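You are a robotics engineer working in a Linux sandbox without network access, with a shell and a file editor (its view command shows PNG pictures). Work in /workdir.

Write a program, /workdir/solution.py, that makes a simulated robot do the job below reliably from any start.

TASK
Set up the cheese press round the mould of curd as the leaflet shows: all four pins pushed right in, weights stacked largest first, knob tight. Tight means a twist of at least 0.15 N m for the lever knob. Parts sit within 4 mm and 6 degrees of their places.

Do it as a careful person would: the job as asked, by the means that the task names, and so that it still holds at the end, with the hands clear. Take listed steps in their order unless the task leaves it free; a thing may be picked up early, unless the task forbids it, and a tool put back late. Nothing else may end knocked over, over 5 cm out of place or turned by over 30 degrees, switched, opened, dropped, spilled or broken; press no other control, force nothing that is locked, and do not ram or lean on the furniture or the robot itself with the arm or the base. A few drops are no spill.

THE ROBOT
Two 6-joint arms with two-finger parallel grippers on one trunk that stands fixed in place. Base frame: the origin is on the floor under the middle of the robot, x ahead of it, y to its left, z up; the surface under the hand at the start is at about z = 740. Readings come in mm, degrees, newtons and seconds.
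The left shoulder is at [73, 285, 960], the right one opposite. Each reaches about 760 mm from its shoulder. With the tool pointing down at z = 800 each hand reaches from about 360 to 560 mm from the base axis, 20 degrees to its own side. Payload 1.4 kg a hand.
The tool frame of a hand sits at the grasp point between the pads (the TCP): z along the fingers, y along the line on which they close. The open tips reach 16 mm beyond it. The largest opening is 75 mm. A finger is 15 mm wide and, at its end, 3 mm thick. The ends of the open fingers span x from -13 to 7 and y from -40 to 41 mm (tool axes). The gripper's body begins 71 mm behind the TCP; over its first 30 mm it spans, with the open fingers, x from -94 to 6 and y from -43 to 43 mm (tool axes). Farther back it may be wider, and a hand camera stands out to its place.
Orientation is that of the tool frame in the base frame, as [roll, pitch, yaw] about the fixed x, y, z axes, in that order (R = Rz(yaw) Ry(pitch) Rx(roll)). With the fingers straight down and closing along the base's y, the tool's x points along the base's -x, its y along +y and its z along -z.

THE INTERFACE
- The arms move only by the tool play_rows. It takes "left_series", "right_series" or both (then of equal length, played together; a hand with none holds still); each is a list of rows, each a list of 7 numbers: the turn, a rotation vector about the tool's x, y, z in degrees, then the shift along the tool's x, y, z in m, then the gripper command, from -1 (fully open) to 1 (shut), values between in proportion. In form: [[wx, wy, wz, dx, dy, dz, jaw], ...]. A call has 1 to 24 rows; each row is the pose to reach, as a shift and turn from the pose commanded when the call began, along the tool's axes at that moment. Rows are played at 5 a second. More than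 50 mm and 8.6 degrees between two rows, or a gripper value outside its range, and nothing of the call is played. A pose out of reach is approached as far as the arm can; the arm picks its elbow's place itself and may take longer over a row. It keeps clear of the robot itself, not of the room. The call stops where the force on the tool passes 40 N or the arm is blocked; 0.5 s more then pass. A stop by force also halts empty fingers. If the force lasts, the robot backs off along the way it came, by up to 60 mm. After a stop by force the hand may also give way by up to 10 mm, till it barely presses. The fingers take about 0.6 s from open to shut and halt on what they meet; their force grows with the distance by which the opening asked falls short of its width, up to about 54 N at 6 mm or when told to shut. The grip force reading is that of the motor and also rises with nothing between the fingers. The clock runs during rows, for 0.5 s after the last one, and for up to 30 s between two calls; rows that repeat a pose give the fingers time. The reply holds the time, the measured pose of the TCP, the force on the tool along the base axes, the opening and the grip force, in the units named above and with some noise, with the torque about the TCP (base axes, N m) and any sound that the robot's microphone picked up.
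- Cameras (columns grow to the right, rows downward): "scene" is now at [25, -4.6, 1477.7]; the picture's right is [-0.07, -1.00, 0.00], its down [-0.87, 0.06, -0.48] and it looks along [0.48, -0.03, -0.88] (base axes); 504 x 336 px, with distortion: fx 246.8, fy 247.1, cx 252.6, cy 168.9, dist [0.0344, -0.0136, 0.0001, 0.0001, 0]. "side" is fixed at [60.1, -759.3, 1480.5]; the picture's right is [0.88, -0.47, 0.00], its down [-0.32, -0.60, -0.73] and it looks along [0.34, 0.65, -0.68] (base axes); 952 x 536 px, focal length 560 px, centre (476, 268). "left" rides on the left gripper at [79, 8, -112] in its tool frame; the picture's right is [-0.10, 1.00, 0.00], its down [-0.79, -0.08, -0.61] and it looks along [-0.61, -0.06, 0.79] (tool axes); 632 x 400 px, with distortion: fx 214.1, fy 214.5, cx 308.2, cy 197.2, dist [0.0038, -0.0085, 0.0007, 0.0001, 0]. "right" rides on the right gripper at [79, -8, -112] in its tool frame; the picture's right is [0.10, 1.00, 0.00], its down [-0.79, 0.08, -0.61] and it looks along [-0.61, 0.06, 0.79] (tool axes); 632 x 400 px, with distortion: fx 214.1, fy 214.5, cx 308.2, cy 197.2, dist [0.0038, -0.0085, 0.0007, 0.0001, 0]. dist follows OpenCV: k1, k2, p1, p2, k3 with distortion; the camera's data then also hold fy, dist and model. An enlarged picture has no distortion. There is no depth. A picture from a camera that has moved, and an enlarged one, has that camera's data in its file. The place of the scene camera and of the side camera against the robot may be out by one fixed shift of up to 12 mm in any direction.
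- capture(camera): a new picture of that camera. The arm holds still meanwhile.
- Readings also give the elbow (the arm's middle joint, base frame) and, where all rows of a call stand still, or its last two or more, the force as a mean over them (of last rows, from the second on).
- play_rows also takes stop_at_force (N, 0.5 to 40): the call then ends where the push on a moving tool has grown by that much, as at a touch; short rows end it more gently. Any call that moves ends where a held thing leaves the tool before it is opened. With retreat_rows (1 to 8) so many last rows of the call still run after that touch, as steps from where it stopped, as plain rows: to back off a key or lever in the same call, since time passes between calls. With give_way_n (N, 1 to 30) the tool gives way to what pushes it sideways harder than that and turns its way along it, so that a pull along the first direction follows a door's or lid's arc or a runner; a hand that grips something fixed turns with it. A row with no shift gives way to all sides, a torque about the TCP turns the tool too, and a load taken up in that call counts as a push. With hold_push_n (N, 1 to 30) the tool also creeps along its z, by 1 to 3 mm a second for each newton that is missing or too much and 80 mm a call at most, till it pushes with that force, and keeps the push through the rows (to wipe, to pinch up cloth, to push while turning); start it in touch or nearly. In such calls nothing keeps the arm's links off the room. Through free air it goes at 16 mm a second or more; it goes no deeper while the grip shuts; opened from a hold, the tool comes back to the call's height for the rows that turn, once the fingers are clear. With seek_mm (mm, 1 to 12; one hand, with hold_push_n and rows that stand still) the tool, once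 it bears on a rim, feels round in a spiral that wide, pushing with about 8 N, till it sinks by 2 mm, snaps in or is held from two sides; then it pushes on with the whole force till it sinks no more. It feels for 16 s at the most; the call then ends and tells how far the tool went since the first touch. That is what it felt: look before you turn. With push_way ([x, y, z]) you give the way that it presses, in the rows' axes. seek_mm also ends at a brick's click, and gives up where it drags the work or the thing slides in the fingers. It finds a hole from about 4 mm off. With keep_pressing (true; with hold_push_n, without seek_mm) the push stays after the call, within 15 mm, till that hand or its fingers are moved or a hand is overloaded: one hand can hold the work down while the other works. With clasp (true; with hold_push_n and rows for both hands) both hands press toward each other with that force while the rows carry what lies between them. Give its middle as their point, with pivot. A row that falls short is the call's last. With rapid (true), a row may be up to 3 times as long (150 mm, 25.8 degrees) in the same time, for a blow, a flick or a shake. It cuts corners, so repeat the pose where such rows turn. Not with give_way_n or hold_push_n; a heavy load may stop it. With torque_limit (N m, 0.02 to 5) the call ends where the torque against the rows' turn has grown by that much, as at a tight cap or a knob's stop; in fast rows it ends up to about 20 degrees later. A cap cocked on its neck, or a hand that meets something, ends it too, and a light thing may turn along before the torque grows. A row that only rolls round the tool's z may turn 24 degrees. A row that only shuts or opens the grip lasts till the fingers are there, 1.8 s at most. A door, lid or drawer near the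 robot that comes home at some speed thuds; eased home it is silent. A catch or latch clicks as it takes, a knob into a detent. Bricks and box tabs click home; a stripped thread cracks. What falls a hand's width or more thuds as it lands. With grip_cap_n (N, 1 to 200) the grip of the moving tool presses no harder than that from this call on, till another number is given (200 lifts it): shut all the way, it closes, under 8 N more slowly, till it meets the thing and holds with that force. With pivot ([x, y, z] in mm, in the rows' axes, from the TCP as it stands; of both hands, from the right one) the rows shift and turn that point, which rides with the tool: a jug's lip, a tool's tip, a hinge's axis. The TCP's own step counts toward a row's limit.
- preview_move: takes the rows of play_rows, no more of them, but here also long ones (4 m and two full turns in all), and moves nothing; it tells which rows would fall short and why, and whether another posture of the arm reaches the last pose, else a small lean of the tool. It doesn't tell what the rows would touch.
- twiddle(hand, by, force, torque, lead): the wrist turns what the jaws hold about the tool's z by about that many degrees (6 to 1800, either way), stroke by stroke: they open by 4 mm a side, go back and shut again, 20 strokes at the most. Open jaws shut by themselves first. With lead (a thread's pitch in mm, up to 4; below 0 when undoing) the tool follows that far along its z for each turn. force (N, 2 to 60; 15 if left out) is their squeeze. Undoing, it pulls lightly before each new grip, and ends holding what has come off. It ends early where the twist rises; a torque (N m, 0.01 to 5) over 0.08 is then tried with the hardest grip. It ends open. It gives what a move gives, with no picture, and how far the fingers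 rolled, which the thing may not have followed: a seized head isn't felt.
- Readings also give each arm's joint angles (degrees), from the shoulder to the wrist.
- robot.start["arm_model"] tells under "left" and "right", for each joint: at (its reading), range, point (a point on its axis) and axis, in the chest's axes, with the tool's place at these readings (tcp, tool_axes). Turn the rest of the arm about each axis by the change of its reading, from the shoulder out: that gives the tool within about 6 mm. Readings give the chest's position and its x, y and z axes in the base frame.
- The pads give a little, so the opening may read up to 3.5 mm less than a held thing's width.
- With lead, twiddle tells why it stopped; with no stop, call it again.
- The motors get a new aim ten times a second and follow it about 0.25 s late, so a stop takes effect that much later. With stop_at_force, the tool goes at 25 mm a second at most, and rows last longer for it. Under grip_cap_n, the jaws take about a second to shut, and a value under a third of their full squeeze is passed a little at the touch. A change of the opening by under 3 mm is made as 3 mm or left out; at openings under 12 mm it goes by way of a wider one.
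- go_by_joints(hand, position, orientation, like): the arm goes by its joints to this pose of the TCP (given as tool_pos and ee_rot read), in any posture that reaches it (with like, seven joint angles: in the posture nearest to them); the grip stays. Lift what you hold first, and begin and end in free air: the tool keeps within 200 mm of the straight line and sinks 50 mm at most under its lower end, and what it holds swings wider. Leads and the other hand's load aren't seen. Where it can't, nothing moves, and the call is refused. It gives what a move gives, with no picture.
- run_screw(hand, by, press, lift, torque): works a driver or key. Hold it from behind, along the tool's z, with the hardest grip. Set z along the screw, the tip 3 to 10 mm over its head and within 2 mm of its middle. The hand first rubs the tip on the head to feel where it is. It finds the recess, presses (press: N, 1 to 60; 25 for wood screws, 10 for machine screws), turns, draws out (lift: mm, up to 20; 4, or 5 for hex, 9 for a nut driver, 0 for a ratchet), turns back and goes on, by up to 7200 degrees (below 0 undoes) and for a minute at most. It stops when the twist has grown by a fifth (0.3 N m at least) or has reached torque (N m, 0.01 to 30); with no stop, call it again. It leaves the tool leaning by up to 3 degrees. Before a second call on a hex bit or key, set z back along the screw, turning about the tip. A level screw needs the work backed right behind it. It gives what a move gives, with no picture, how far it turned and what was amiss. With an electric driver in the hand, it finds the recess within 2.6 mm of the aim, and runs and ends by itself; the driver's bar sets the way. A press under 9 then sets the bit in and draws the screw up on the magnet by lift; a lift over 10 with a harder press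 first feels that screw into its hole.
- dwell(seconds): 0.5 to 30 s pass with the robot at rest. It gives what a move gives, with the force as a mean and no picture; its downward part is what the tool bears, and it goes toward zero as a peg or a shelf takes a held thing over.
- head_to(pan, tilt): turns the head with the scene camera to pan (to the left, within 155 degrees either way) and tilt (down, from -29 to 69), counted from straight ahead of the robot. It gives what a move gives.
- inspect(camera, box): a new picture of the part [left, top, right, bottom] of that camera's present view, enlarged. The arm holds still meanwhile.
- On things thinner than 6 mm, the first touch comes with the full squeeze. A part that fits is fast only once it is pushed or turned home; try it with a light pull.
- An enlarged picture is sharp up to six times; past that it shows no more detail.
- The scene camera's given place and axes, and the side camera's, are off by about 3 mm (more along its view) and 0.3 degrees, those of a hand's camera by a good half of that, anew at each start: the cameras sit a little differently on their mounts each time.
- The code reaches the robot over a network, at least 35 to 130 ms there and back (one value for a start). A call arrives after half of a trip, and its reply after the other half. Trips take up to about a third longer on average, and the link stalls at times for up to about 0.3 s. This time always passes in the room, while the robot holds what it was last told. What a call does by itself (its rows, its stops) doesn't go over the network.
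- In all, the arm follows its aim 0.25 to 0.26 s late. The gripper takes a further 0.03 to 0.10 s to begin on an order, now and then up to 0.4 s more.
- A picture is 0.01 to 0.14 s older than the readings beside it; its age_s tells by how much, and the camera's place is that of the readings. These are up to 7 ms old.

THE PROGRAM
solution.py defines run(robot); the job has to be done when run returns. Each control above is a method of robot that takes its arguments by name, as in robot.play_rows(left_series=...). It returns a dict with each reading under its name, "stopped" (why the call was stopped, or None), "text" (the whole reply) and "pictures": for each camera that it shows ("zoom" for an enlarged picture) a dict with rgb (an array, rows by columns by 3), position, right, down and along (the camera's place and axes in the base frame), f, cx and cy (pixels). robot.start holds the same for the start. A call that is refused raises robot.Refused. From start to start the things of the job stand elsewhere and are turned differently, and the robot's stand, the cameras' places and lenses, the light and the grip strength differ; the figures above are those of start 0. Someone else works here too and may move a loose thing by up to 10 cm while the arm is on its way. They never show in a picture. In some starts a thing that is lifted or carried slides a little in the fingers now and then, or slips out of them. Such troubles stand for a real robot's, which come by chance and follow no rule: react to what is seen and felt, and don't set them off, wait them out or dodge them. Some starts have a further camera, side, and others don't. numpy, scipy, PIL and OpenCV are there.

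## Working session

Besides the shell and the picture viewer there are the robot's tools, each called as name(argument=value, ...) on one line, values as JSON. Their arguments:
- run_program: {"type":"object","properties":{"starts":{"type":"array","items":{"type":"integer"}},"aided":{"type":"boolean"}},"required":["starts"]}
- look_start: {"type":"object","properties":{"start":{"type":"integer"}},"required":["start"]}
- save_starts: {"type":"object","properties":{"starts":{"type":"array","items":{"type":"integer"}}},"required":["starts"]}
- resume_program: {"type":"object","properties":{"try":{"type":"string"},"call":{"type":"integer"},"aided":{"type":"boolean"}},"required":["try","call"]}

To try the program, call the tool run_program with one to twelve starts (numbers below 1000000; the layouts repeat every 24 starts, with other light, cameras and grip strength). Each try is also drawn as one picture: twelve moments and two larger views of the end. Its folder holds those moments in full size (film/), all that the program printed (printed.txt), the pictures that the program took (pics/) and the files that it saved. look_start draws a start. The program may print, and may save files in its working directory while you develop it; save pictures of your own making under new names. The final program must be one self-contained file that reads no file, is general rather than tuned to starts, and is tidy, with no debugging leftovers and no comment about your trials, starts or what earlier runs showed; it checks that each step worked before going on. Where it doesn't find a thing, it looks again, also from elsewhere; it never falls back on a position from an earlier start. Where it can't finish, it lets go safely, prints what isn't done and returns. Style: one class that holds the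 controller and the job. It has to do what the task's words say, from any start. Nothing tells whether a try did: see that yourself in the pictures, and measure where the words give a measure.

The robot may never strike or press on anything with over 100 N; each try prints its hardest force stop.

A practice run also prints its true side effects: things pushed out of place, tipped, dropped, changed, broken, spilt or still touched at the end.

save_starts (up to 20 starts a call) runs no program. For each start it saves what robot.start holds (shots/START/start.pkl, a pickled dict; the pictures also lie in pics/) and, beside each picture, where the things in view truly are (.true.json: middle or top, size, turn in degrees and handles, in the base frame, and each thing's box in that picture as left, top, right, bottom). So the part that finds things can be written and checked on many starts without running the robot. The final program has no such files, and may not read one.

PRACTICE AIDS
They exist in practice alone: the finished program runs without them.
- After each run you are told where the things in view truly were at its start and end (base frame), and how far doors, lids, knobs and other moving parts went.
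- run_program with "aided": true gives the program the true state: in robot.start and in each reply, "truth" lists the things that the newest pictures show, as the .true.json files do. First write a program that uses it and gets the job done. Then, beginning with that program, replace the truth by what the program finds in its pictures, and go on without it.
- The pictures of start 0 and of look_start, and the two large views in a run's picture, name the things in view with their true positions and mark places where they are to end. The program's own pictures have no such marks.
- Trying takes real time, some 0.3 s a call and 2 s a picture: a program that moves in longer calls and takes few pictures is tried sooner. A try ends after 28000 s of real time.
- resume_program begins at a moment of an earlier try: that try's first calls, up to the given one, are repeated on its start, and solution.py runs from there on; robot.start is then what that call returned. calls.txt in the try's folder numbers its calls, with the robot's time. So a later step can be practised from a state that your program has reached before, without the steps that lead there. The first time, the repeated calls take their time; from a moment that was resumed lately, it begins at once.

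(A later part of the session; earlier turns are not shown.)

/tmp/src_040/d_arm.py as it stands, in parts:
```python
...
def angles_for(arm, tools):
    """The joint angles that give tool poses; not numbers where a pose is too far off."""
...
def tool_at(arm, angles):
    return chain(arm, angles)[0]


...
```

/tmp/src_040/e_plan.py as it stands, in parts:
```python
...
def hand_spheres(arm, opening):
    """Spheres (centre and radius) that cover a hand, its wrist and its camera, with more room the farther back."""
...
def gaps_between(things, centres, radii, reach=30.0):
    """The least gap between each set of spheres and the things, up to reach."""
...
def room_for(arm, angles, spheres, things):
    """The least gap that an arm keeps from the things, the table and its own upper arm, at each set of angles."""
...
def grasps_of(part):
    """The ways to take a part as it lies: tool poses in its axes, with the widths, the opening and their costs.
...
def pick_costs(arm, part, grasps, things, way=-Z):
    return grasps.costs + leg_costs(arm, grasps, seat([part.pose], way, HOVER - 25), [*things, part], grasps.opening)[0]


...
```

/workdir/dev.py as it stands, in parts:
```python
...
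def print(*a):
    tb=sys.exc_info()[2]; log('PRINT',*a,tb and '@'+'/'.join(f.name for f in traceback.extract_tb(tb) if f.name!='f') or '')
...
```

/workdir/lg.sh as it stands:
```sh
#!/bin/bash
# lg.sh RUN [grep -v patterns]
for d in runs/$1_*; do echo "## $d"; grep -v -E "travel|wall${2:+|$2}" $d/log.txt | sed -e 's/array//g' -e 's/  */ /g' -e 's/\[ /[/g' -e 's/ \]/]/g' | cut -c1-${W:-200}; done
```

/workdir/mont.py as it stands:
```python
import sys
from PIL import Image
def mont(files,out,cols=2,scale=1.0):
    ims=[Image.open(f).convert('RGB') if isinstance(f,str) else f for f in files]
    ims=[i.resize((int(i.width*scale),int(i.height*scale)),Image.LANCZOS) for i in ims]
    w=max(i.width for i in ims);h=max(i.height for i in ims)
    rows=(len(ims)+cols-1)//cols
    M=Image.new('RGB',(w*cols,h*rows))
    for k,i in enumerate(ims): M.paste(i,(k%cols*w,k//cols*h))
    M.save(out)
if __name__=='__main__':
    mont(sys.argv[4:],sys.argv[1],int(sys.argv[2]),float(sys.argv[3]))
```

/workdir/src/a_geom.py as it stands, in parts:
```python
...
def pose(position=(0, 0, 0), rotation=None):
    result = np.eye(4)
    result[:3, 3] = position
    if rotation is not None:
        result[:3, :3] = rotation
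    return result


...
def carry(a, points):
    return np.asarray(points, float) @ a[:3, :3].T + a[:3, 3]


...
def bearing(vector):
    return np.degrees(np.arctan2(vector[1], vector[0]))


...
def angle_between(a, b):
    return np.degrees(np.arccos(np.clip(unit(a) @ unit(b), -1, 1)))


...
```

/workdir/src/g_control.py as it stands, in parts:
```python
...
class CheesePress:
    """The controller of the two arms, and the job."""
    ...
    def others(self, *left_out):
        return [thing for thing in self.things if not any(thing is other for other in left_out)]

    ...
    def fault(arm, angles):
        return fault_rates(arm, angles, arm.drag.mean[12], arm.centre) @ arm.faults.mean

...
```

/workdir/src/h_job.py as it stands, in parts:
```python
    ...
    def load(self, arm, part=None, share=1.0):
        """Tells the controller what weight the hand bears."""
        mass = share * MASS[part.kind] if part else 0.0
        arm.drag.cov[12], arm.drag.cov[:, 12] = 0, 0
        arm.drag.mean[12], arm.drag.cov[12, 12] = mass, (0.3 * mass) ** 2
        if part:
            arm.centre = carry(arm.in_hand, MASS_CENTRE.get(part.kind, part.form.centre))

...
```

```bash
cd /workdir && grep -E "look .* focus .* leve:[0-9]+/0\.(5|6[0-3])" runs/04[0-3]_*/log.txt runs/039*/log.txt | grep -v -E "held|TRUE" | sed -e 's/  */ /g' | cut -c1-220; echo; grep -E "look .* focus .* (plun:[0-9]+/0\.[0-4]|bar:[0-9]+/0\.[0-5])" runs/04[0-3]_*/log.txt runs/039*/log.txt | grep -v -E "held|TRUE" | sed -e 's/  */ /g' | cut -c1-220; echo; W=190 ./lg.sh 043 "zzz" | awk '/043_start128/,/043_start129/' | grep -n -E "plunger|plun|PRINT" | head -60
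```

```text
runs/040_start2/log.txt:[114 441] look l hand [0.4 1. 0.8] [-0.1 -0.1 0.2] focus [-1.3 -1.1 0.6] [-1.5 3.1 -0.3] fram:161/0.77 leve:175/0.62
runs/040_start2/log.txt:[116 447] look l hand [0.2 0.1 0.7] [-0.2 -0.1 0. ] focus [-0.3 0.1 -0.2] [ 0.7 -0.8 0.1] fram:154/0.77 leve:185/0.61
runs/040_start2/log.txt:[126 475] look l hand [1.3 0.2 0.6] [-0.4 -0.2 0. ] focus [-3.3 -6.8 -3. ] [-0.9 4.2 -2.4] fram:176/0.73 leve:159/0.56
runs/040_start2/log.txt:[129 484] look l hand [ 1.1 -0.1 1. ] [-0.2 -0.2 -0. ] focus [-1.3 1.5 -0.9] [ 0.8 -3. 0.6] fram:172/0.76 leve:161/0.63
runs/040_start5/log.txt:[213 723] look l hand [ 0. -0.3 1.9] [-0.3 -0.2 0.1] focus [-1. -1.9 -6.2] [-7.8 4.4 -0.2] fram:0/0.00 leve:190/0.50
runs/040_start5/log.txt:[215 728] look l hand [-0.1 -0.6 0.6] [-0.3 -0.1 0.1] focus [ 0.1 0.9 -0.5] [0.8 0. 0.4] fram:0/0.00 leve:228/0.53
runs/042_start5/log.txt:[31 119] look r hand [ 1.3 -2.6 2.8] [ 0.5 -0.2 0.2] focus [ 0.1 -3.4 -2.9] [ 0.7 -1.6 0.9] fram:77/0.83 leve:210/0.63
runs/042_start5/log.txt:[33 123] look r hand [-0. -0. 0.4] [ 0. -0.1 -0. ] focus [-0.7 -0.9 0.7] [-0.8 -0.6 0. ] fram:44/0.77 leve:220/0.61
runs/043_start128/log.txt:[364 1356] look l hand [ 7.6 4.3 -0.4] [ 1.8 -0.1 -1.4] focus [7.4 4.6 0. ] [ 0. 0. -1.6] fram:395/0.74 leve:233/0.63
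runs/043_start128/log.txt:[364 1356] look l hand [ 2.8 8.3 -2.1] [ 2.6 0.9 -0.6] focus [20.8 4.3 0. ] [ 0. 0. -4.] fram:395/0.74 leve:233/0.63
runs/043_start128/log.txt:[388 1439] look l hand [-3.2 1.9 -1.8] [0.4 0.7 0.6] focus [15.9 2.5 0. ] [ 0. 0. -3.2] fram:442/0.75 leve:237/0.60

runs/040_start13/log.txt:[68 275] look r hand [-6.9 -1.2 2.3] [ 1.3 -0.1 -0. ] focus [-2.3 -2. 0. ] [-0. 0. 4.3] fram:721/0.73 plun:81/0.09
runs/040_start13/log.txt:[70 278] look r hand [-0.2 0.5 0.2] [ 0. -0. 0.] focus [ 1.3 -2.6 0. ] [0. 0. 2.4] fram:0/0.00 plun:240/0.05
runs/040_start13/log.txt:[74 294] look r hand [ 0.2 -1.7 -2.6] [-0.3 0. 0.1] focus [-1.3 1.5 0. ] [ 0. 0. -0.] fram:454/0.74 plun:98/0.21
runs/040_start13/log.txt:[76 297] look r hand [ 0. -0.1 -0.1] [-0. 0. -0.] focus [-0.2 0.3 0. ] [ 0. 0. -0.] fram:0/0.00 plun:206/0.00
runs/040_start13/log.txt:[85 321] look l hand [ 0.6 0.1 -0.4] [ 0. 0.1 -0. ] focus [ 2.3 -1.7 0. ] [ 0. 0. -0.] fram:860/0.62 plun:20/0.34
runs/040_start9/log.txt:[80 315] look l hand [-0.2 -0.6 2. ] [ 0.1 -0.4 0.1] focus [-0.2 -1.6 0. ] [ 0. 0. -0.6] fram:455/0.67 plun:34/0.00
runs/040_start9/log.txt:[82 318] look l hand [0.2 0.8 0.1] [0. 0. 0.1] focus [ 1.1 -7.2 0. ] [ 0. 0. -0.4] fram:0/0.00 plun:156/0.03
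runs/040_start9/log.txt:[91 352] look l hand [0.2 0.5 0.7] [ 0.1 -0.1 0.1] focus [-0.6 -0.5 0. ] [ 0. 0. -0.1] fram:445/0.69 plun:33/0.02
runs/040_start9/log.txt:[93 354] look l hand [-0.6 -0.8 -0.4] [-0. 0.1 -0.1] focus [3.2 5.9 0. ] [0. 0. 0.] fram:0/0.00 plun:169/0.07
runs/040_start9/log.txt:[102 386] look l hand [0.3 0.3 0.4] [ 0.1 -0.1 0.1] focus [-0. 0. 0.] [0. 0. 0.3] fram:444/0.67 plun:33/0.00
runs/040_start9/log.txt:[104 389] look l hand [0.3 1. 0.1] [0. 0. 0.1] focus [ 1. -9.6 0. ] [ 0. 0. -0.] fram:0/0.00 plun:151/0.05
runs/043_start129/log.txt:[115 454] look r hand [-3.4 19.4 -2.7] [0.8 0.3 0.4] focus [ 3.5 -10.8 0. ] [0. 0. 0.] fram:0/0.00 bar:318/0.43
runs/043_start129/log.txt:[117 459] look r hand [0.4 0.7 0.3] [ 0.2 -0.3 0. ] focus [ 0.4 -1. 0. ] [ 0. 0. -0.] fram:0/0.00 bar:318/0.45
runs/043_start129/log.txt:[253 995] look r hand [0.5 0.3 0.8] [ 0.2 -0.2 -0. ] focus [0.5 2.5 0. ] [0. 0. 0.8] fram:92/0.89 bar:219/0.59
runs/043_start129/log.txt:[255 999] look r hand [-0.6 -0.2 -0.8] [-0.2 0. -0.1] focus [-0.5 0. 0. ] [ 0. 0. -0.1] fram:75/0.89 bar:320/0.43
runs/039_start65/log.txt:[126 655] look l hand [-1.6 -1.3 -1.3] [-0.4 0.2 0.1] focus [ 2.7 -0.5 0. ] [ 0. 0. -0.] fram:0/0.00 bar:292/0.01
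runs/039_start65/log.txt:[128 658] look l hand [-0.6 0. -0.4] [-0.1 0. 0.1] focus [ 1.7 -0.5 0. ] [ 0. 0. -1.2] fram:0/0.00 bar:504/0.02

32:[75 348] plunged depth 6.4 short -0.8 lat [0.6 -0.7] F [0.4 0. 2.5] rot [0.2 -0.2 -0.]
44:[97 416] plunged depth 5 short -1.1 lat [0.1 -0.4] F [-1.2 0.2 4.3] rot [-0.1 -0.1 0.2]
56:[120 503] plunged depth 30 short 22.9 lat [0. -0.3] F [0.1 -0.8 3.] rot [0. -0. 0.1]
68:[143 577] plunged depth 86.0 short 86.8 lat [0.8 -0.1 0.8 -0.2] F [6.8 -0.3 5.5] rot [-0. -0.9 0.]
87:[187 750] plunged depth 46.5 short 39.8 lat [-0.5 -0.5] F [-5.6 0. -2.1] rot [-0.1 -0.1 -0.1]
97:[204 788] PRINT Mishap: the pin is not right in its place. @persist/mount
106:[221 846] PRINT Mishap: the pin is not right in its place. @persist/mount
113:[239 898] plunged depth 46.5 short 39.3 lat [0.1 -1.] F [-5.4 -0.2 -3.1] rot [-0.1 -0. -0.]
130:[281 1029] plunged depth 46.5 short 39.7 lat [-0.5 0.9] F [-4.5 5.1 -1.4] rot [-0.1 -0.2 0.1]
134:[289 1050] ==== state plunger t 570.2
135:[291 1056] look l hand [0.2 0. -1.] [-0.3 0. 0.3] focus [-0.5 -0.5 0.] [0. 0. 0.] fram:123/0.86 plun:70/0.81
136:[293 1060] look l hand [0.2 -0.3 -0.1] [-0.1 -0.1 -0.] focus [-0. 0. 0.] [0. 0. 0.] fram:141/0.85 plun:79/0.86
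137:[295 1066] gripped plunger left opening 18.5 width 20 cost 1.0 tilt 25 q [15. 31. 92. 33. -1. 2.]
138:[297 1071] look l hand [0.3 -0.2 1.6] [-0.1 -0.1 0.1] held [0.4 -0.1 0.] [-0.4 1. 0.2] fram:125/0.85 plun:69/0.81
139:[299 1080] look l hand [-0.2 -0.1 0.6] [-0. -0. 0.] held [0.1 0.2 0.2] [0. 0.3 -0.] focus [-0.7 -0.5 0.] [0. 0. 0.] fram:471/0.64 plun:69/0.64
140:[302 1088] look l hand [0.4 0.2 -1.7] [0. 0.3 0.2] held [-0. 0.1 0.5] [-0.1 0.7 0.1] fram:623/0.59 plun:147/0.75
142:[305 1101] plunged depth 46 short 40.4 lat [1.2 -0.5] F [0.1 -0.6 2.7] rot [0.5 0.2 0.1]
146:[315 1143] look l hand [0.1 -0.2 1.1] [-0. -0. 0.1] focus [3.6 -1.2 1.4] [-2.1 -4.8 -0.] TRUE [(([-29.4, 0.1, 143.]), 2)] est [-30. 0.5 144.3] fram:556/0.65 plun:126/0.78
147:[315 1143] SEATED plunger False short 1.4
148:[315 1143] PRINT Mishap: the plunger is not right in its place. @persist/mount
149:[319 1152] look l hand [-0.5 0. 0.7] [0.1 0. 0.] focus [0.3 -1. 0.2] [-0.6 -0.5 -0.] TRUE [(([-29.4, 0.1, 143.]), 2)] est [-29.6 -0. 144.5] fram:482/0.69 plun:43/0.62
150:[321 1158] look l hand [-0.2 -0.1 -1.5] [0.1 0.2 -0.] focus [0.2 -0.4 -8.7] [-0.3 -0.2 -0.] TRUE [(([-29.4, 0.1, 143.]), 2)] est [-29.6 -0. 135.7] fram:493/0.68 plun:40/0.37
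151:[325 1175] gripped plunger left opening 18.9 width 20 cost 1.0 tilt 37 q [-13. 4. 108. 33. -6. 7.]
152:[329 1190] look l hand [-0.1 -0.5 -0.4] [0.1 0.1 0.1] held [0.2 -0.1 0.3] [0.4 -0. -0.2] focus [-0.5 0.2 0.] [0. 0. 0.2] fram:483/0.69 plun:72/0.69
153:[332 1199] look l hand [0.1 0.3 -0.7] [0. 0.2 0.1] held [-0.6 0.1 -0.6] [0.4 -0.3 -0.2] fram:606/0.64 plun:148/0.51
155:[334 1209] plunged depth 46 short 41.6 lat [0.9 -0.9] F [1.2 -1.6 7.] rot [0.2 0. -0.]
163:[350 1297] PRINT RELOOK 2
164:[350 1297] look l hand [13.5 -6.3 -4.3] [0.2 1. -4.8] held [-0. 0.1 0.] [0.1 0.1 -0.1] fram:524/0.65 plun:131/0.78
165:[350 1297] look l hand [16.9 -4.3 -1.2] [0. 0.2 -4.5] held [-4.5 0.2 -2.2] [-0.8 5.6 1.1] fram:524/0.65 plun:131/0.78
167:[353 1313] plunged depth 46 short 45.1 lat [-1. -0.3] F [0.2 -1.4 10.7] rot [0. -0.1 0.1]
171:[361 1348] look l hand [3.2 2.6 1.3] [-0.8 -0.5 0.3] focus [4.2 -0.4 1.2] [-0.9 -4.8 0.] TRUE [(([-30.5, 2. , 143.]), 2)] est [-30. 1.1 144.1] fram:503/0.65 plun:122/0.73
172:[361 1348] SEATED plunger True short 1.2
174:[364 1356] PRINT RELOOK 2
178:[372 1389] PRINT Mishap: the lever did not come between the pads. @persist/mount/take/grip
179:[374 1395] PRINT Mishap: no hand can take the lever to its place. @persist/mount/carry_plan/doubt
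187:[396 1470] PRINT Mishap: the lever did not come between the pads. @persist/mount/take/grip
188:[398 1476] PRINT Mishap: no hand can take the lever to its place. @persist/mount/carry_plan/doubt
196:[420 1554] PRINT Mishap: the lever did not come between the pads. @persist/mount/take/grip
197:[422 1561] PRINT Mishap: no hand can take the lever to its place. @persist/mount/carry_plan/doubt
205:[444 1643] PRINT Mishap: the lever did not come between the pads. @persist/mount/take/grip
206:[446 1649] PRINT Mishap: no hand can take the lever to its place. @persist/mount/carry_plan/doubt
207:[448 1659] PRINT Not done: fitting the lever, fitting the pin2, fitting the pin3, fitting the black, fitting the red, fitting the green, fitting the yellow, fitting the knob, tightening the 
```

```bash
cd /workdir && W=230 ./lg.sh 043 "zzz" | awk '/043_start131/,0' | grep -E "STOPPED|PRINT|gripped pin" | head -40; grep -h -E "\] look" runs/043_*/log.txt | grep -o -E "fram:[0-9]+/[0-9.]+" | awk -F'[:/]' '$2>150{print $3}' | sort -n | awk '{a[NR]=$1} END{for(i=0;i<=20;i++) printf "%s ", a[int(1+i*i*(NR-1)/400)]; print NR}'
```

```text
[66 307] PRINT Mishap: the mould is not where it was. @persist/mount/take/grip/doubt
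[155 608] STOPPED None ["right hand out of reach, approached as far as the arm can: row 1 (row 1: the arm would meet the robot's body; short by 5.0 mm and 1.0 degrees)", "right joints allow a turn about the tool's z of: [130.0, -1
[156 609] PRINT Mishap: the right arm fell short. @persist/mount/carry_plan/take/grip/approach/run_up/drive/play/play
[163 627] STOPPED None ["right hand out of reach, approached as far as the arm can: row 3 (row 3: the arm would meet the robot's body; short by 7.0 mm and 1.0 degrees)", "right joints allow a turn about the tool's z of: [0.0, -110
[164 628] PRINT Mishap: the right arm fell short. @persist/mount/carry_plan/take/grip/approach/run_up/drive/play/play
[172 647] gripped pin0 right opening 14.8 width 16 cost 3.9 tilt 5 q [15. 22. 124. 34. -1. 1.]
[189 711] gripped pin0 left opening 14.0 width 16 cost 1.8 tilt 40 q [-58. 58. 61. 18. -4. 4.]
[207 774] PRINT Mishap: the pin is not right in its place. @persist/mount
[215 793] gripped pin0 left opening 18.7 width 16 cost 1.3 tilt 26 q [-26. 23. 80. 49. 0. -1.]
[228 831] STOPPED None ["right hand out of reach, approached as far as the arm can: row 5 (row 5: the arm would meet the robot's body; short by 3.0 mm and 0.0 degrees)", "right joints allow a turn about the tool's z of: [110.0, -1
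[229 832] PRINT Mishap: the right arm fell short. @persist/mount/carry_plan/take/grip/approach/run_up/drive/play/play
[236 848] STOPPED None ["right hand out of reach, approached as far as the arm can: row 6 (row 6: the arm would meet the robot's body; short by 4.0 mm and 0.0 degrees)", "right joints allow a turn about the tool's z of: [110.0, -1
[237 849] PRINT Mishap: the right arm fell short. @persist/mount/carry_plan/take/grip/approach/run_up/drive/play/play
[245 868] gripped pin1 right opening 14.4 width 16 cost 3.9 tilt 5 q [24. 22. 124. 34. 0. 10.]
[263 928] gripped pin1 left opening 14.0 width 16 cost 1.7 tilt 40 q [-58. 59. 60. 19. -3. 3.]
[356 1292] STOPPED None ["right hand out of reach, approached as far as the arm can: row 6 (row 6: the arm would meet the robot's body; short by 6.0 mm and 0.0 degrees)", "right joints allow a turn about the tool's z of: [100.0, 0
[357 1293] PRINT Mishap: the right arm fell short. @persist/mount/carry_plan/take/grip/approach/run_up/drive/play/play
[364 1312] STOPPED None ["right hand out of reach, approached as far as the arm can: row 6 (row 6: the arm would meet the robot's body; short by 6.0 mm and 0.0 degrees)", "right joints allow a turn about the tool's z of: [100.0, 0
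[365 1313] PRINT Mishap: the right arm fell short. @persist/mount/carry_plan/take/grip/approach/run_up/drive/play/play
[372 1328] STOPPED None ["right hand out of reach, approached as far as the arm can: row 6 (row 6: the arm would meet the robot's body; short by 6.0 mm and 0.0 degrees)", "right joints allow a turn about the tool's z of: [100.0, -
[373 1329] PRINT Mishap: the right arm fell short. @persist/mount/carry_plan/take/grip/approach/run_up/drive/play/play
[380 1347] STOPPED None ["right hand out of reach, approached as far as the arm can: row 7 (row 7: the arm would meet the robot's body; short by 5.0 mm and 0.0 degrees)", "right joints allow a turn about the tool's z of: [100.0, 0
[381 1347] PRINT Mishap: the right arm fell short. @persist/mount/carry_plan/take/grip/approach/run_up/drive/play/play
[388 1364] STOPPED None ["right hand out of reach, approached as far as the arm can: row 6 (row 6: the arm would meet the robot's body; short by 3.0 mm and 0.0 degrees)", "right joints allow a turn about the tool's z of: [100.0, 0
[389 1365] PRINT Mishap: the right arm fell short. @persist/mount/carry_plan/take/grip/approach/run_up/drive/play/play
[396 1382] STOPPED None ["right hand out of reach, approached as far as the arm can: row 6 (row 6: the arm would meet the robot's body; short by 4.0 mm and 0.0 degrees)", "right joints allow a turn about the tool's z of: [100.0, 0
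[397 1383] PRINT Mishap: the right arm fell short. @persist/mount/carry_plan/take/grip/approach/run_up/drive/play/play
[404 1401] STOPPED None ["right hand out of reach, approached as far as the arm can: row 6 (row 6: the arm would meet the robot's body; short by 4.0 mm and 0.0 degrees)", "right joints allow a turn about the tool's z of: [100.0, -
[405 1402] PRINT Mishap: the right arm fell short. @persist/mount/carry_plan/take/grip/approach/run_up/drive/play/play
[412 1417] STOPPED None ["right hand out of reach, approached as far as the arm can: row 6 (row 6: the arm would meet the robot's body; short by 5.0 mm and 0.0 degrees)", "right joints allow a turn about the tool's z of: [100.0, 0
[413 1417] PRINT Mishap: the right arm fell short. @persist/mount/carry_plan/take/grip/approach/run_up/drive/play/play
[414 1422] PRINT Not done: fitting the pin2, fitting the pin3, fitting the black, fitting the red, fitting the green, fitting the yellow, fitting the knob, tightening the knob. 
0.35 0.48 0.51 0.54 0.56 0.58 0.60 0.61 0.62 0.63 0.65 0.66 0.67 0.68 0.70 0.72 0.73 0.75 0.77 0.79 0.93 1044
```

View /workdir/start0/pics/000_side.png

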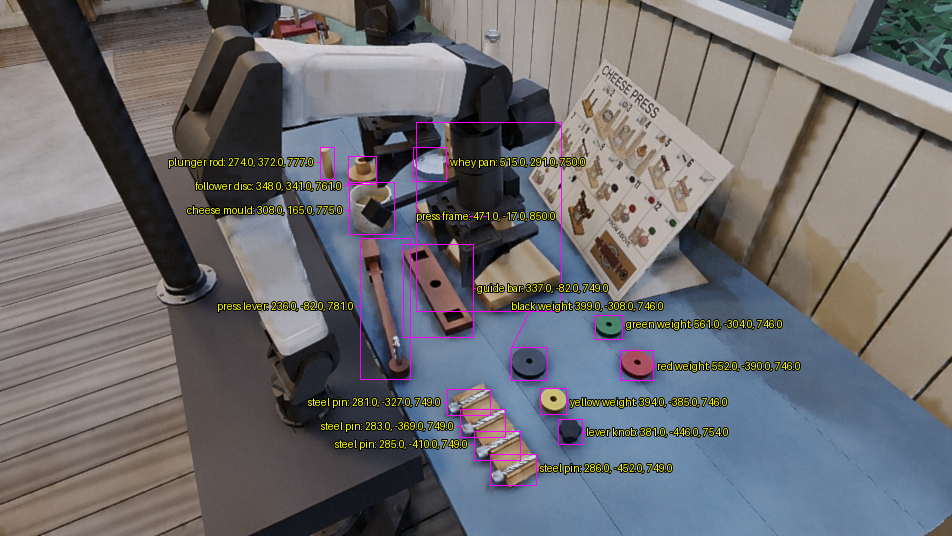

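```bash
cd /workdir && grep -E "STOPPED None" runs/043_start131/log.txt | head -3 | cut -c1-900; sed -n '/\[35[0-9] /,/\[366 /p' runs/043_start131/log.txt | cut -c1-220 | head -20; cat jl.py; sed -n '350,366p' runs/043_start131/calls.txt | cut -c1-200
```

```text
[155 608] STOPPED None ["right hand out of reach, approached as far as the arm can: row 1 (row 1: the arm would meet the robot's body; short by 5.0 mm and 1.0 degrees)", "right joints allow a turn about the tool's z of: [130.0, -110.0]"]
[163 627] STOPPED None ["right hand out of reach, approached as far as the arm can: row 3 (row 3: the arm would meet the robot's body; short by 7.0 mm and 1.0 degrees)", "right joints allow a turn about the tool's z of: [0.0, -110.0]"]
[228 831] STOPPED None ["right hand out of reach, approached as far as the arm can: row 5 (row 5: the arm would meet the robot's body; short by 3.0 mm and 0.0 degrees)", "right joints allow a turn about the tool's z of: [110.0, -100.0]"]
[351 1278] look r hand [-0.4  0.   0.6] [-0.2 -0.1  0. ] focus [-0.2 -0.8  0.2] [-0.2  0.2 -0.1] TRUE [(array([-21.9,   0.9, 221. ]), 1)] est [-20.9   0.4 220.7] fram:299/0.67 leve:152/0.64
[351 1278] SEATED lever True short 0.5
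[351 1278] ==== state pin2 t 690.9
[352 1283] travel right [ 252. -173.  814.] miss [3.2 0.7 1.9] m 0.00
[353 1285] look r hand [-1.4 -1.7 -0.8] [-0.4  0.2 -0.1] focus [-1.1 -0.3  0. ] [0.  0.  0.9] fram:39/0.92 pin2:75/0.53
[355 1290] look r hand [-0.3 -1.  -0.3] [-0.2  0.  -0. ] focus [-0.2 -0.3  0. ] [ 0.   0.  -1.5] fram:44/0.90 pin2:87/0.53
[356 1292] STOPPED None ["right hand out of reach, approached as far as the arm can: row 6 (row 6: the arm would meet the robot's body; short by 6.0 mm and 0.0 degrees)", "right joints allow a turn about the tool's z of:
[357 1293] PRINT Mishap: the right arm fell short. @persist/mount/carry_plan/take/grip/approach/run_up/drive/play/play
[360 1300] travel right [ 250. -173.  814.] miss [0.5 0.  0.2] m 0.00
[361 1302] look r hand [-1.1 -0.7 -0.3] [-0.2  0.1  0.1] focus [0.4 0.1 0. ] [0.  0.  0.2] fram:42/0.94 pin2:75/0.57
[363 1309] look r hand [-0.3 -0.9 -0.3] [-0.1  0.1 -0.1] focus [-0.6  0.9  0. ] [0.  0.  2.1] fram:48/0.88 pin2:87/0.51
[364 1312] STOPPED None ["right hand out of reach, approached as far as the arm can: row 6 (row 6: the arm would meet the robot's body; short by 6.0 mm and 0.0 degrees)", "right joints allow a turn about the tool's z of:
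[365 1313] PRINT Mishap: the right arm fell short. @persist/mount/carry_plan/take/grip/approach/run_up/drive/play/play
[368 1320] travel right [ 250. -173.  814.] miss [-0.1 -0.1 -0.5] m 0.00
[369 1321] look r hand [-0.8 -0.8 -0.4] [-0.2  0.1 -0. ] focus [ 0.1 -0.5  0. ] [ 0.  0. -1.] fram:33/0.91 pin2:75/0.43
[371 1326] look r hand [-0.3 -0.7 -0.3] [-0.1  0.  -0. ] focus [-0.2  0.5  0. ] [0.  0.  1.1] fram:43/0.92 pin2:85/0.56
[372 1328] STOPPED None ["right hand out of reach, approached as far as the arm can: row 6 (row 6: the arm would meet the robot's body; short by 6.0 mm and 0.0 degrees)", "right joints allow a turn about the tool's z of:
[373 1329] PRINT Mishap: the right arm fell short. @persist/mount/carry_plan/take/grip/approach/run_up/drive/play/play
[376 1336] travel right [ 250. -173.  814.] miss [-0.8 -1.1 -0.6] m 0.00
[377 1339] look r hand [-0.6 -0.5 -0.3] [-0.2  0.1 -0. ] focus [0.4 0.1 0. ] [0.  0.  0.1] fram:36/0.94 pin2:75/0.50
from lib import *
def rows(r):
    r=str(r); p='runs/%03d_start%s/joints.pkl'%(int(r.split('.')[0]),r.split('.')[1] if '.' in r else '*')
    f=open(glob.glob(p)[0],'rb'); out=[]
    while True:
        try: d=pickle.load(f)
        except EOFError: return out
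        if 'want' in d: out[-1].update(d)
        else: out.append(d)
_st=pickle.load(open('shots/0/start.pkl','rb')); ARMS={h:make_arm(h,_st['arm_model'][h],np.array(_st['chest position'])) for h in('left','right')}
if __name__=='__main__':
    f=lambda a:' '.join('%5.1f'%x for x in a)
    for d in rows(sys.argv[1]):
        if int(sys.argv[2])<=d['n']<=int(sys.argv[3]):
            a=ARMS[d['arm']]; c,m,m0=tool_at(a,d['cmds'][-1]),tool_at(a,d['m1']),tool_at(a,d['m0'])
            print(d['n'],len(d['cmds']),'moved',f(m[:3,3]-m0[:3,3]),'|lead',f(c[:3,3]-m[:3,3]),'%.1f'%apart(c,m)[1],'|jl',f(d['cmds'][-1]-d['m1']),'F',d['F'],'m %.2f'%d['drag'][12],d['op'])
350 690.9 s play_rows
351 691.0 s capture
352 695.3 s play_rows
353 695.4 s capture
354 698.3 s play_rows
355 698.4 s capture
356 700.5 s play_rows
357 701.3 s go_by_joints
358 703.1 s play_rows
359 705.4 s play_rows
360 707.1 s play_rows
361 707.2 s capture
362 710.1 s play_rows
363 710.2 s capture
364 712.3 s play_rows
365 713.1 s go_by_joints
366 714.9 s play_rows
```

```bash
cd /workdir && cat lib.py; cat > t51.py <<'E'
from jl import *
print(ARMS['right'].limits)
f=glob.glob('runs/043_start131/S*_pin2.pkl')[0]
n,d=pickle.load(open(f,'rb'))
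job=CheesePress.__new__(CheesePress); vars(job).update(d)
arm=job.arms[1]; part=job.parts['pin2']; g=grasps_of(part)
print(part.pose[:3,3],bearing(part.pose[:,0]))
tools=part.pose@g.tools
pc=pick_costs(arm,part,g,job.others(part))
for t,c,c0 in zip(tools,pc,g.costs):
    q=angles_for(arm,t); sp=hand_spheres(arm,32)
    cen=carry(t,sp[:,:3])
    print('%.0f'%angle_between(t[:3,2],-Z),t[0,2].round(2),q.round(),'%.1f'%c,'%.1f'%c0,'robot gap %.1f'%gaps_between(job.fixtures[:1],cen[None],sp[:,3])[0],'room %.1f'%room_for(arm,q[None],sp,job.others(part))[0], 'fault',(tool_at(arm,q)-tool_at(arm,q-CheesePress.fault(arm,q)))[:3,3].round(1),CheesePress.fault(arm,q).round(1))
for s in range(24):
    T=json.load(open(glob.glob('shots/%d/pics/*scene.true.json'%s)[0])) if glob.glob('shots/%d/pics/*scene.true.json'%s) else None
    if T:
        T=T if isinstance(T,list) else T.get('things',T)
        print(s,[(int(t['centre'][0]),int(t['centre'][1]),int(t['yaw'])) for t in T if t['name']=='steel pin'])
E
OMP_NUM_THREADS=1 python t51.py 2>&1 | cut -c1-200
```

```text
import glob,pickle,sys,os,json
for _f in ('a_geom','b_parts','c_vision','d_arm','e_plan','f_search'): exec(open('/workdir/src/%s.py'%_f).read())
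from PIL import Image
from mont import mont
np.set_printoptions(precision=2,suppress=True,linewidth=200)
def draw(view,things,screens=(),k=2,crop=None,gap=2.5):
    im=cv2.resize(np.clip(view.rgb,0,255).astype(np.uint8),None,fx=k,fy=k,interpolation=cv2.INTER_CUBIC)
    e=visible_edges(view,things,screens,gap=gap)
    for p,c in zip(e.pixel,e.contrast):
        q=np.round((p+.5)*k-.5).astype(int); im[q[1]:q[1]+1+(k>2),q[0]:q[0]+1+(k>2)]=(0,255,0) if c.any() else (255,0,255)
    if crop is not None: im=im[int(crop[1]*k):int(crop[3]*k),int(crop[0]*k):int(crop[2]*k)]
    return Image.fromarray(im)
NAMES={'press frame':'frame','whey pan':'pan','cheese mould':'mould','follower disc':'follower','guide bar':'bar','plunger rod':'plunger','press lever':'lever','steel pin':'pin','black weight':'black','red weight':'red','green weight':'green','yellow weight':'yellow','lever knob':'knob'}
def truth(s):
    T={}
    for f in sorted(glob.glob(f'/workdir/shots/{s%24}/pics/*.true.json')):
        for t in json.load(open(f))['things']: T[(t['name'],tuple(t['centre']))]=t
    return list(T.values())
def true_things(T):
    out=[]
    for t in T:
        n=NAMES[t['name']];c=np.array(t['centre'])
        out.append(Record(name=n,kind=n,form=SHAPES[n],pose=upright(c,t['yaw']+90) if n=='pin' else upright([c[0],c[1],740],t['yaw'])))
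    pins=[t for t in out if t.name=='pin']
    if len(pins)==4: out.append(Record(name='rack',kind='rack',form=SHAPES['rack'],pose=pose(np.mean([p.pose[:3,3] for p in pins],0)*[1,1,0]+Z*740,pins[0].pose[:3,:3])))
    return out
def read_pose(r,h): return pose(r[h+'_tool_pos'],Rotation.from_euler('xyz',r[h+'_ee_rot'],degrees=True).as_matrix())
def wire(im,view,thing,k=1,col=(0,255,0)):
    im=np.array(im)
    for pc in thing.form.pieces:
        px=(project(view,carry(thing.pose,pc.corners))[0]+.5)*k-.5
        cv2.polylines(im,[(cv2.convexHull(px.astype(np.float32))*16).astype(np.int32)],True,col,1,cv2.LINE_AA,4)
    return Image.fromarray(im)
def ray(v,px):
    f=(np.array(px,float)-v.middle)/v.focal
    g=f.copy()
    for _ in range(5):
        s=g@g; g=f/(1+v.bend[0]*s+v.bend[1]*s*s)
    return unit(v.pose[:3,:3]@np.r_[g,1])
def onplane(v,px,z=740):
    r=ray(v,px); e=v.pose[:3,3]; return e+r*(z-e[2])/r[2]
def sideview(s,cam='side'):
    d=pickle.load(open(f'/workdir/shots/{s}/start.pkl','rb'))
    v=make_view(d['pictures'][cam]); th=true_things(truth(s))
    fit([v],th,[freedom([v],v.pose[:3,3],.4,8)],rough=True); return v
ORDER = ("pan", "mould", "follower", "bar", "pin0", "pin1", "plunger", "lever", "pin2", "pin3", *WEIGHTS, "knob")
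def true_world(s):
    T=true_things(truth(s)); parts={}; fx=[Record(kind='robot',form=SHAPES['robot'],pose=pose())]; k=0
    for t in T:
        t.mounted=False; t.mishaps=0; t.lost=t.askew=False; t.refuted=[]
        if t.kind=='rack': fx.append(t)
        elif t.kind=='pin': t.name='pin%d'%k; parts[t.name]=t; k+=1
        else: parts[t.name]=t
    return parts,fx
def tilt_of(T): return np.degrees(np.arctan2(-T[2,0],-T[2,2]))
[[-120.    120.  ]
 [ -87.99  118.01]
 [  12.    161.21]
 [ -74.22  101.78]
 [ -88.     88.  ]
 [-118.    118.  ]]
Traceback (most recent call last):
  File "/workdir/t51.py", line 5, in <module>
    job=CheesePress.__new__(CheesePress); vars(job).update(d)
        ^^^^^^^^^^^
NameError: name 'CheesePress' is not defined
```

```bash
cd /workdir && sed -i "s#^print(ARMS.*#exec(open('src/g_control.py').read()+open('src/h_job.py').read())#" t51.py && OMP_NUM_THREADS=1 python t51.py 2>&1 | cut -c1-200
```

```text
[ 280.94 -164.65  749.  ] 15.322538416338029
20 -0.33 [ 28.  40. 100.  60.   4.  12.] inf 1.3 robot gap 30.0 room -12.9 fault [10.3 -8.8  7.2] [-2.2  3.7 -6.7  8.  -0.6 -2.9]
15 -0.25 [ 29.  36. 105.  54.   3.  13.] inf 1.0 robot gap 30.0 room -18.0 fault [ 9.6 -9.4  6.1] [-2.3  3.7 -6.4  7.9 -0.4 -3. ]
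10 -0.17 [ 29.  31. 110.  48.   2.  14.] inf 0.7 robot gap 27.5 room -16.5 fault [  9.1 -10.    4.8] [-2.5  3.6 -6.2  7.7 -0.3 -3.2]
5 -0.08 [ 30.  27. 116.  42.   1.  15.] inf 0.5 robot gap 16.8 room -5.2 fault [  8.7 -10.5   3.5] [-2.6  3.6 -5.9  7.4 -0.1 -3.4]
0 0.0 [ 31.  23. 121.  36.   0.  15.] 1.2 0.3 robot gap 7.3 room 2.7 fault [  8.4 -11.    2.1] [-2.9  3.6 -5.7  7.2  0.1 -3.6]
5 0.08 [ 32.  19. 126.  30.  -1.  16.] inf 0.2 robot gap -0.3 room -0.3 fault [  8.3 -11.5   0.7] [-3.1  3.6 -5.5  7.   0.4 -3.9]
10 0.17 [ 33.  16. 131.  24.  -3.  17.] inf 0.1 robot gap -8.9 room -8.9 fault [  8.4 -11.9  -0.8] [-3.4  3.6 -5.3  6.7  0.6 -4.1]
15 0.25 [ 34.  12. 136.  17.  -5.  18.] inf 0.0 robot gap -18.4 room -18.4 fault [  8.6 -12.3  -2.3] [-3.7  3.6 -5.1  6.4  1.  -4.4]
20 0.33 [ 35.   9. 141.  11.  -7.  19.] inf 0.0 robot gap -28.7 room -28.7 fault [  9.1 -12.6  -3.9] [-4.1  3.6 -4.9  6.1  1.4 -4.7]
25 0.41 [ 37.   7. 146.   3.  -9.  20.] inf 0.0 robot gap -39.9 room -39.9 fault [  9.7 -12.9  -5.4] [-4.6  3.6 -4.7  5.8  1.9 -5.1]
30 0.48 [ 39.   6. 151.  -5. -11.  21.] inf 0.1 robot gap -51.7 room -51.7 fault [ 10.5 -13.   -6.9] [-5.1  3.5 -4.5  5.4  2.4 -5.4]
35 0.55 [ 41.   6. 155. -14. -14.  21.] inf 0.2 robot gap -54.9 room -54.9 fault [ 11.4 -13.   -8.5] [-5.8  3.2 -4.3  5.2  3.1 -5.9]
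40 0.62 [ 43.   9. 160. -25. -17.  22.] inf 0.3 robot gap -45.7 room -45.7 fault [ 12.6 -12.8 -10.1] [-6.6  2.6 -4.1  5.3  3.9 -6.3]
45 0.68 [ 46.  15. 164. -39. -21.  23.] inf 0.5 robot gap -46.5 room -46.5 fault [ 13.8 -12.5 -11.9] [-7.5  1.2 -3.9  6.   4.9 -6.9]
50 0.74 [ 49.  27. 167. -59. -25.  23.] inf 0.7 robot gap -39.7 room -39.7 fault [ 14.9 -12.3 -14.2] [-8.5 -1.7 -3.7  8.   6.  -7.5]
20 0.33 [  48.   11.  159.   -7.  -11. -149.] inf 1.3 robot gap -49.4 room -49.4 fault [ 11.4  -8.5 -10. ] [-6.4  2.4 -3.9  5.5  1.9 -7. ]
15 0.25 [  45.    8.  155.    4.   -7. -151.] inf 1.0 robot gap -43.5 room -43.5 fault [10.1 -8.7 -8.5] [-5.5  3.  -4.1  5.5  1.3 -6.2]
10 0.17 [  42.    7.  151.   13.   -5. -153.] inf 0.7 robot gap -36.9 room -36.9 fault [ 9.  -8.7 -7.1] [-4.8  3.3 -4.3  5.6  0.8 -5.5]
5 0.08 [  40.    8.  146.   21.   -2. -155.] inf 0.5 robot gap -29.6 room -29.6 fault [ 8.  -8.6 -5.5] [-4.2  3.4 -4.5  5.9  0.4 -5. ]
0 0.0 [  38.   10.  141.   29.    0. -157.] inf 0.3 robot gap -21.6 room -21.6 fault [ 7.3 -8.3 -4. ] [-3.7  3.4 -4.7  6.2  0.1 -4.4]
5 -0.08 [  36.   12.  136.   36.    2. -159.] inf 0.2 robot gap -12.4 room -12.4 fault [ 6.7 -8.  -2.4] [-3.2  3.4 -4.8  6.4 -0.1 -4. ]
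10 -0.17 [  35.   15.  131.   43.    3. -161.] inf 0.1 robot gap -1.6 room -1.6 fault [ 6.4 -7.6 -0.8] [-2.9  3.4 -5.   6.6 -0.3 -3.6]
15 -0.25 [  33.   19.  126.   49.    5. -162.] inf 0.0 robot gap 9.1 room 3.0 fault [ 6.2 -7.2  0.7] [-2.6  3.4 -5.2  6.8 -0.5 -3.3]
20 -0.33 [  32.   23.  121.   56.    6. -164.] inf 0.0 robot gap 17.8 room 3.1 fault [ 6.2 -6.7  2.3] [-2.3  3.3 -5.4  7.  -0.6 -3. ]
25 -0.41 [  31.   27.  116.   62.    7. -165.] inf 0.0 robot gap 25.8 room 3.1 fault [ 6.4 -6.1  3.8] [-2.1  3.3 -5.6  7.2 -0.7 -2.8]
30 -0.48 [  30.   31.  110.   68.    7. -167.] inf 0.1 robot gap 30.0 room 3.2 fault [ 6.8 -5.6  5.2] [-1.9  3.3 -5.8  7.4 -0.8 -2.5]
35 -0.55 [  30.   35.  105.   74.    8. -168.] inf 0.2 robot gap 30.0 room 3.2 fault [ 7.3 -5.   6.5] [-1.8  3.3 -6.   7.6 -0.8 -2.3]
40 -0.62 [  29.   40.  100.   80.    9. -169.] inf 0.3 robot gap 30.0 room -10.8 fault [ 7.9 -4.4  7.8] [-1.7  3.3 -6.3  7.8 -0.9 -2.1]
45 -0.68 [  28.   44.   94.   86.    9. -171.] inf 0.5 robot gap 30.0 room -29.3 fault [ 8.6 -3.8  8.9] [-1.6  3.4 -6.6  8.  -0.9 -2. ]
50 -0.74 [  28.   49.   89.   92.   10. -172.] inf 0.7 robot gap 30.0 room -45.2 fault [ 9.5 -3.2 10. ] [-1.5  3.4 -6.9  8.2 -0.9 -1.8]
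0 [(281, -327, -88), (283, -369, -88), (285, -410, -88), (286, -452, -88)]
1 [(308, -216, -117), (289, -253, -117), (270, -289, -117), (251, -327, -117)]
2 [(321, -317, -101), (312, -358, -101), (305, -398, -101), (297, -439, -101)]
3 [(311, -341, -79), (319, -382, -79), (327, -422, -79), (334, -463, -79)]
4 [(372, -307, -90), (372, -349, -90), (372, -389, -90), (372, -431, -90)]
5 [(373, -235, -96), (369, -277, -96), (365, -317, -96), (361, -359, -96)]
6 [(354, -309, -95), (350, -351, -95), (346, -392, -95), (343, -434, -95)]
7 [(295, -2, -82), (301, -44, -82), (307, -84, -82), (313, -126, -82)]
8 [(298, -29, -89), (299, -71, -89), (299, -111, -89), (300, -153, -89)]
9 [(254, -321, -89), (255, -363, -89), (255, -404, -89), (256, -446, -89)]
10 [(310, 42, -86), (313, 0, -86), (316, -41, -86), (319, -83, -86)]
11 [(265, -125, -75), (276, -165, -75), (287, -205, -75), (298, -245, -75)]
12 [(245, -345, -89), (246, -387, -89), (247, -428, -89), (248, -470, -89)]
13 [(308, -290, -96), (304, -332, -96), (300, -373, -96), (296, -414, -96)]
14 [(370, -211, -103), (361, -252, -103), (352, -292, -103), (343, -333, -103)]
15 [(392, -359, -89), (393, -401, -89), (394, -442, -89), (395, -484, -89)]
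16 [(372, -353, -72), (385, -393, -72), (398, -432, -72), (411, -472, -72)]
17 [(325, -101, -72), (338, -141, -72), (351, -180, -72), (363, -220, -72)]
18 [(369, -336, -100), (361, -378, -100), (354, -418, -100), (346, -459, -100)]
19 [(349, -376, -102), (340, -417, -102), (332, -457, -102), (323, -498, -102)]
20 [(355, -20, -86), (357, -62, -86), (360, -103, -86), (363, -145, -86)]
21 [(365, -326, -108), (353, -366, -108), (340, -405, -108), (328, -445, -108)]
22 [(339, -71, -93), (337, -113, -93), (335, -154, -93), (333, -196, -93)]
23 [(309, -31, -112), (294, -70, -112), (278, -108, -112), (263, -147, -112)]
```

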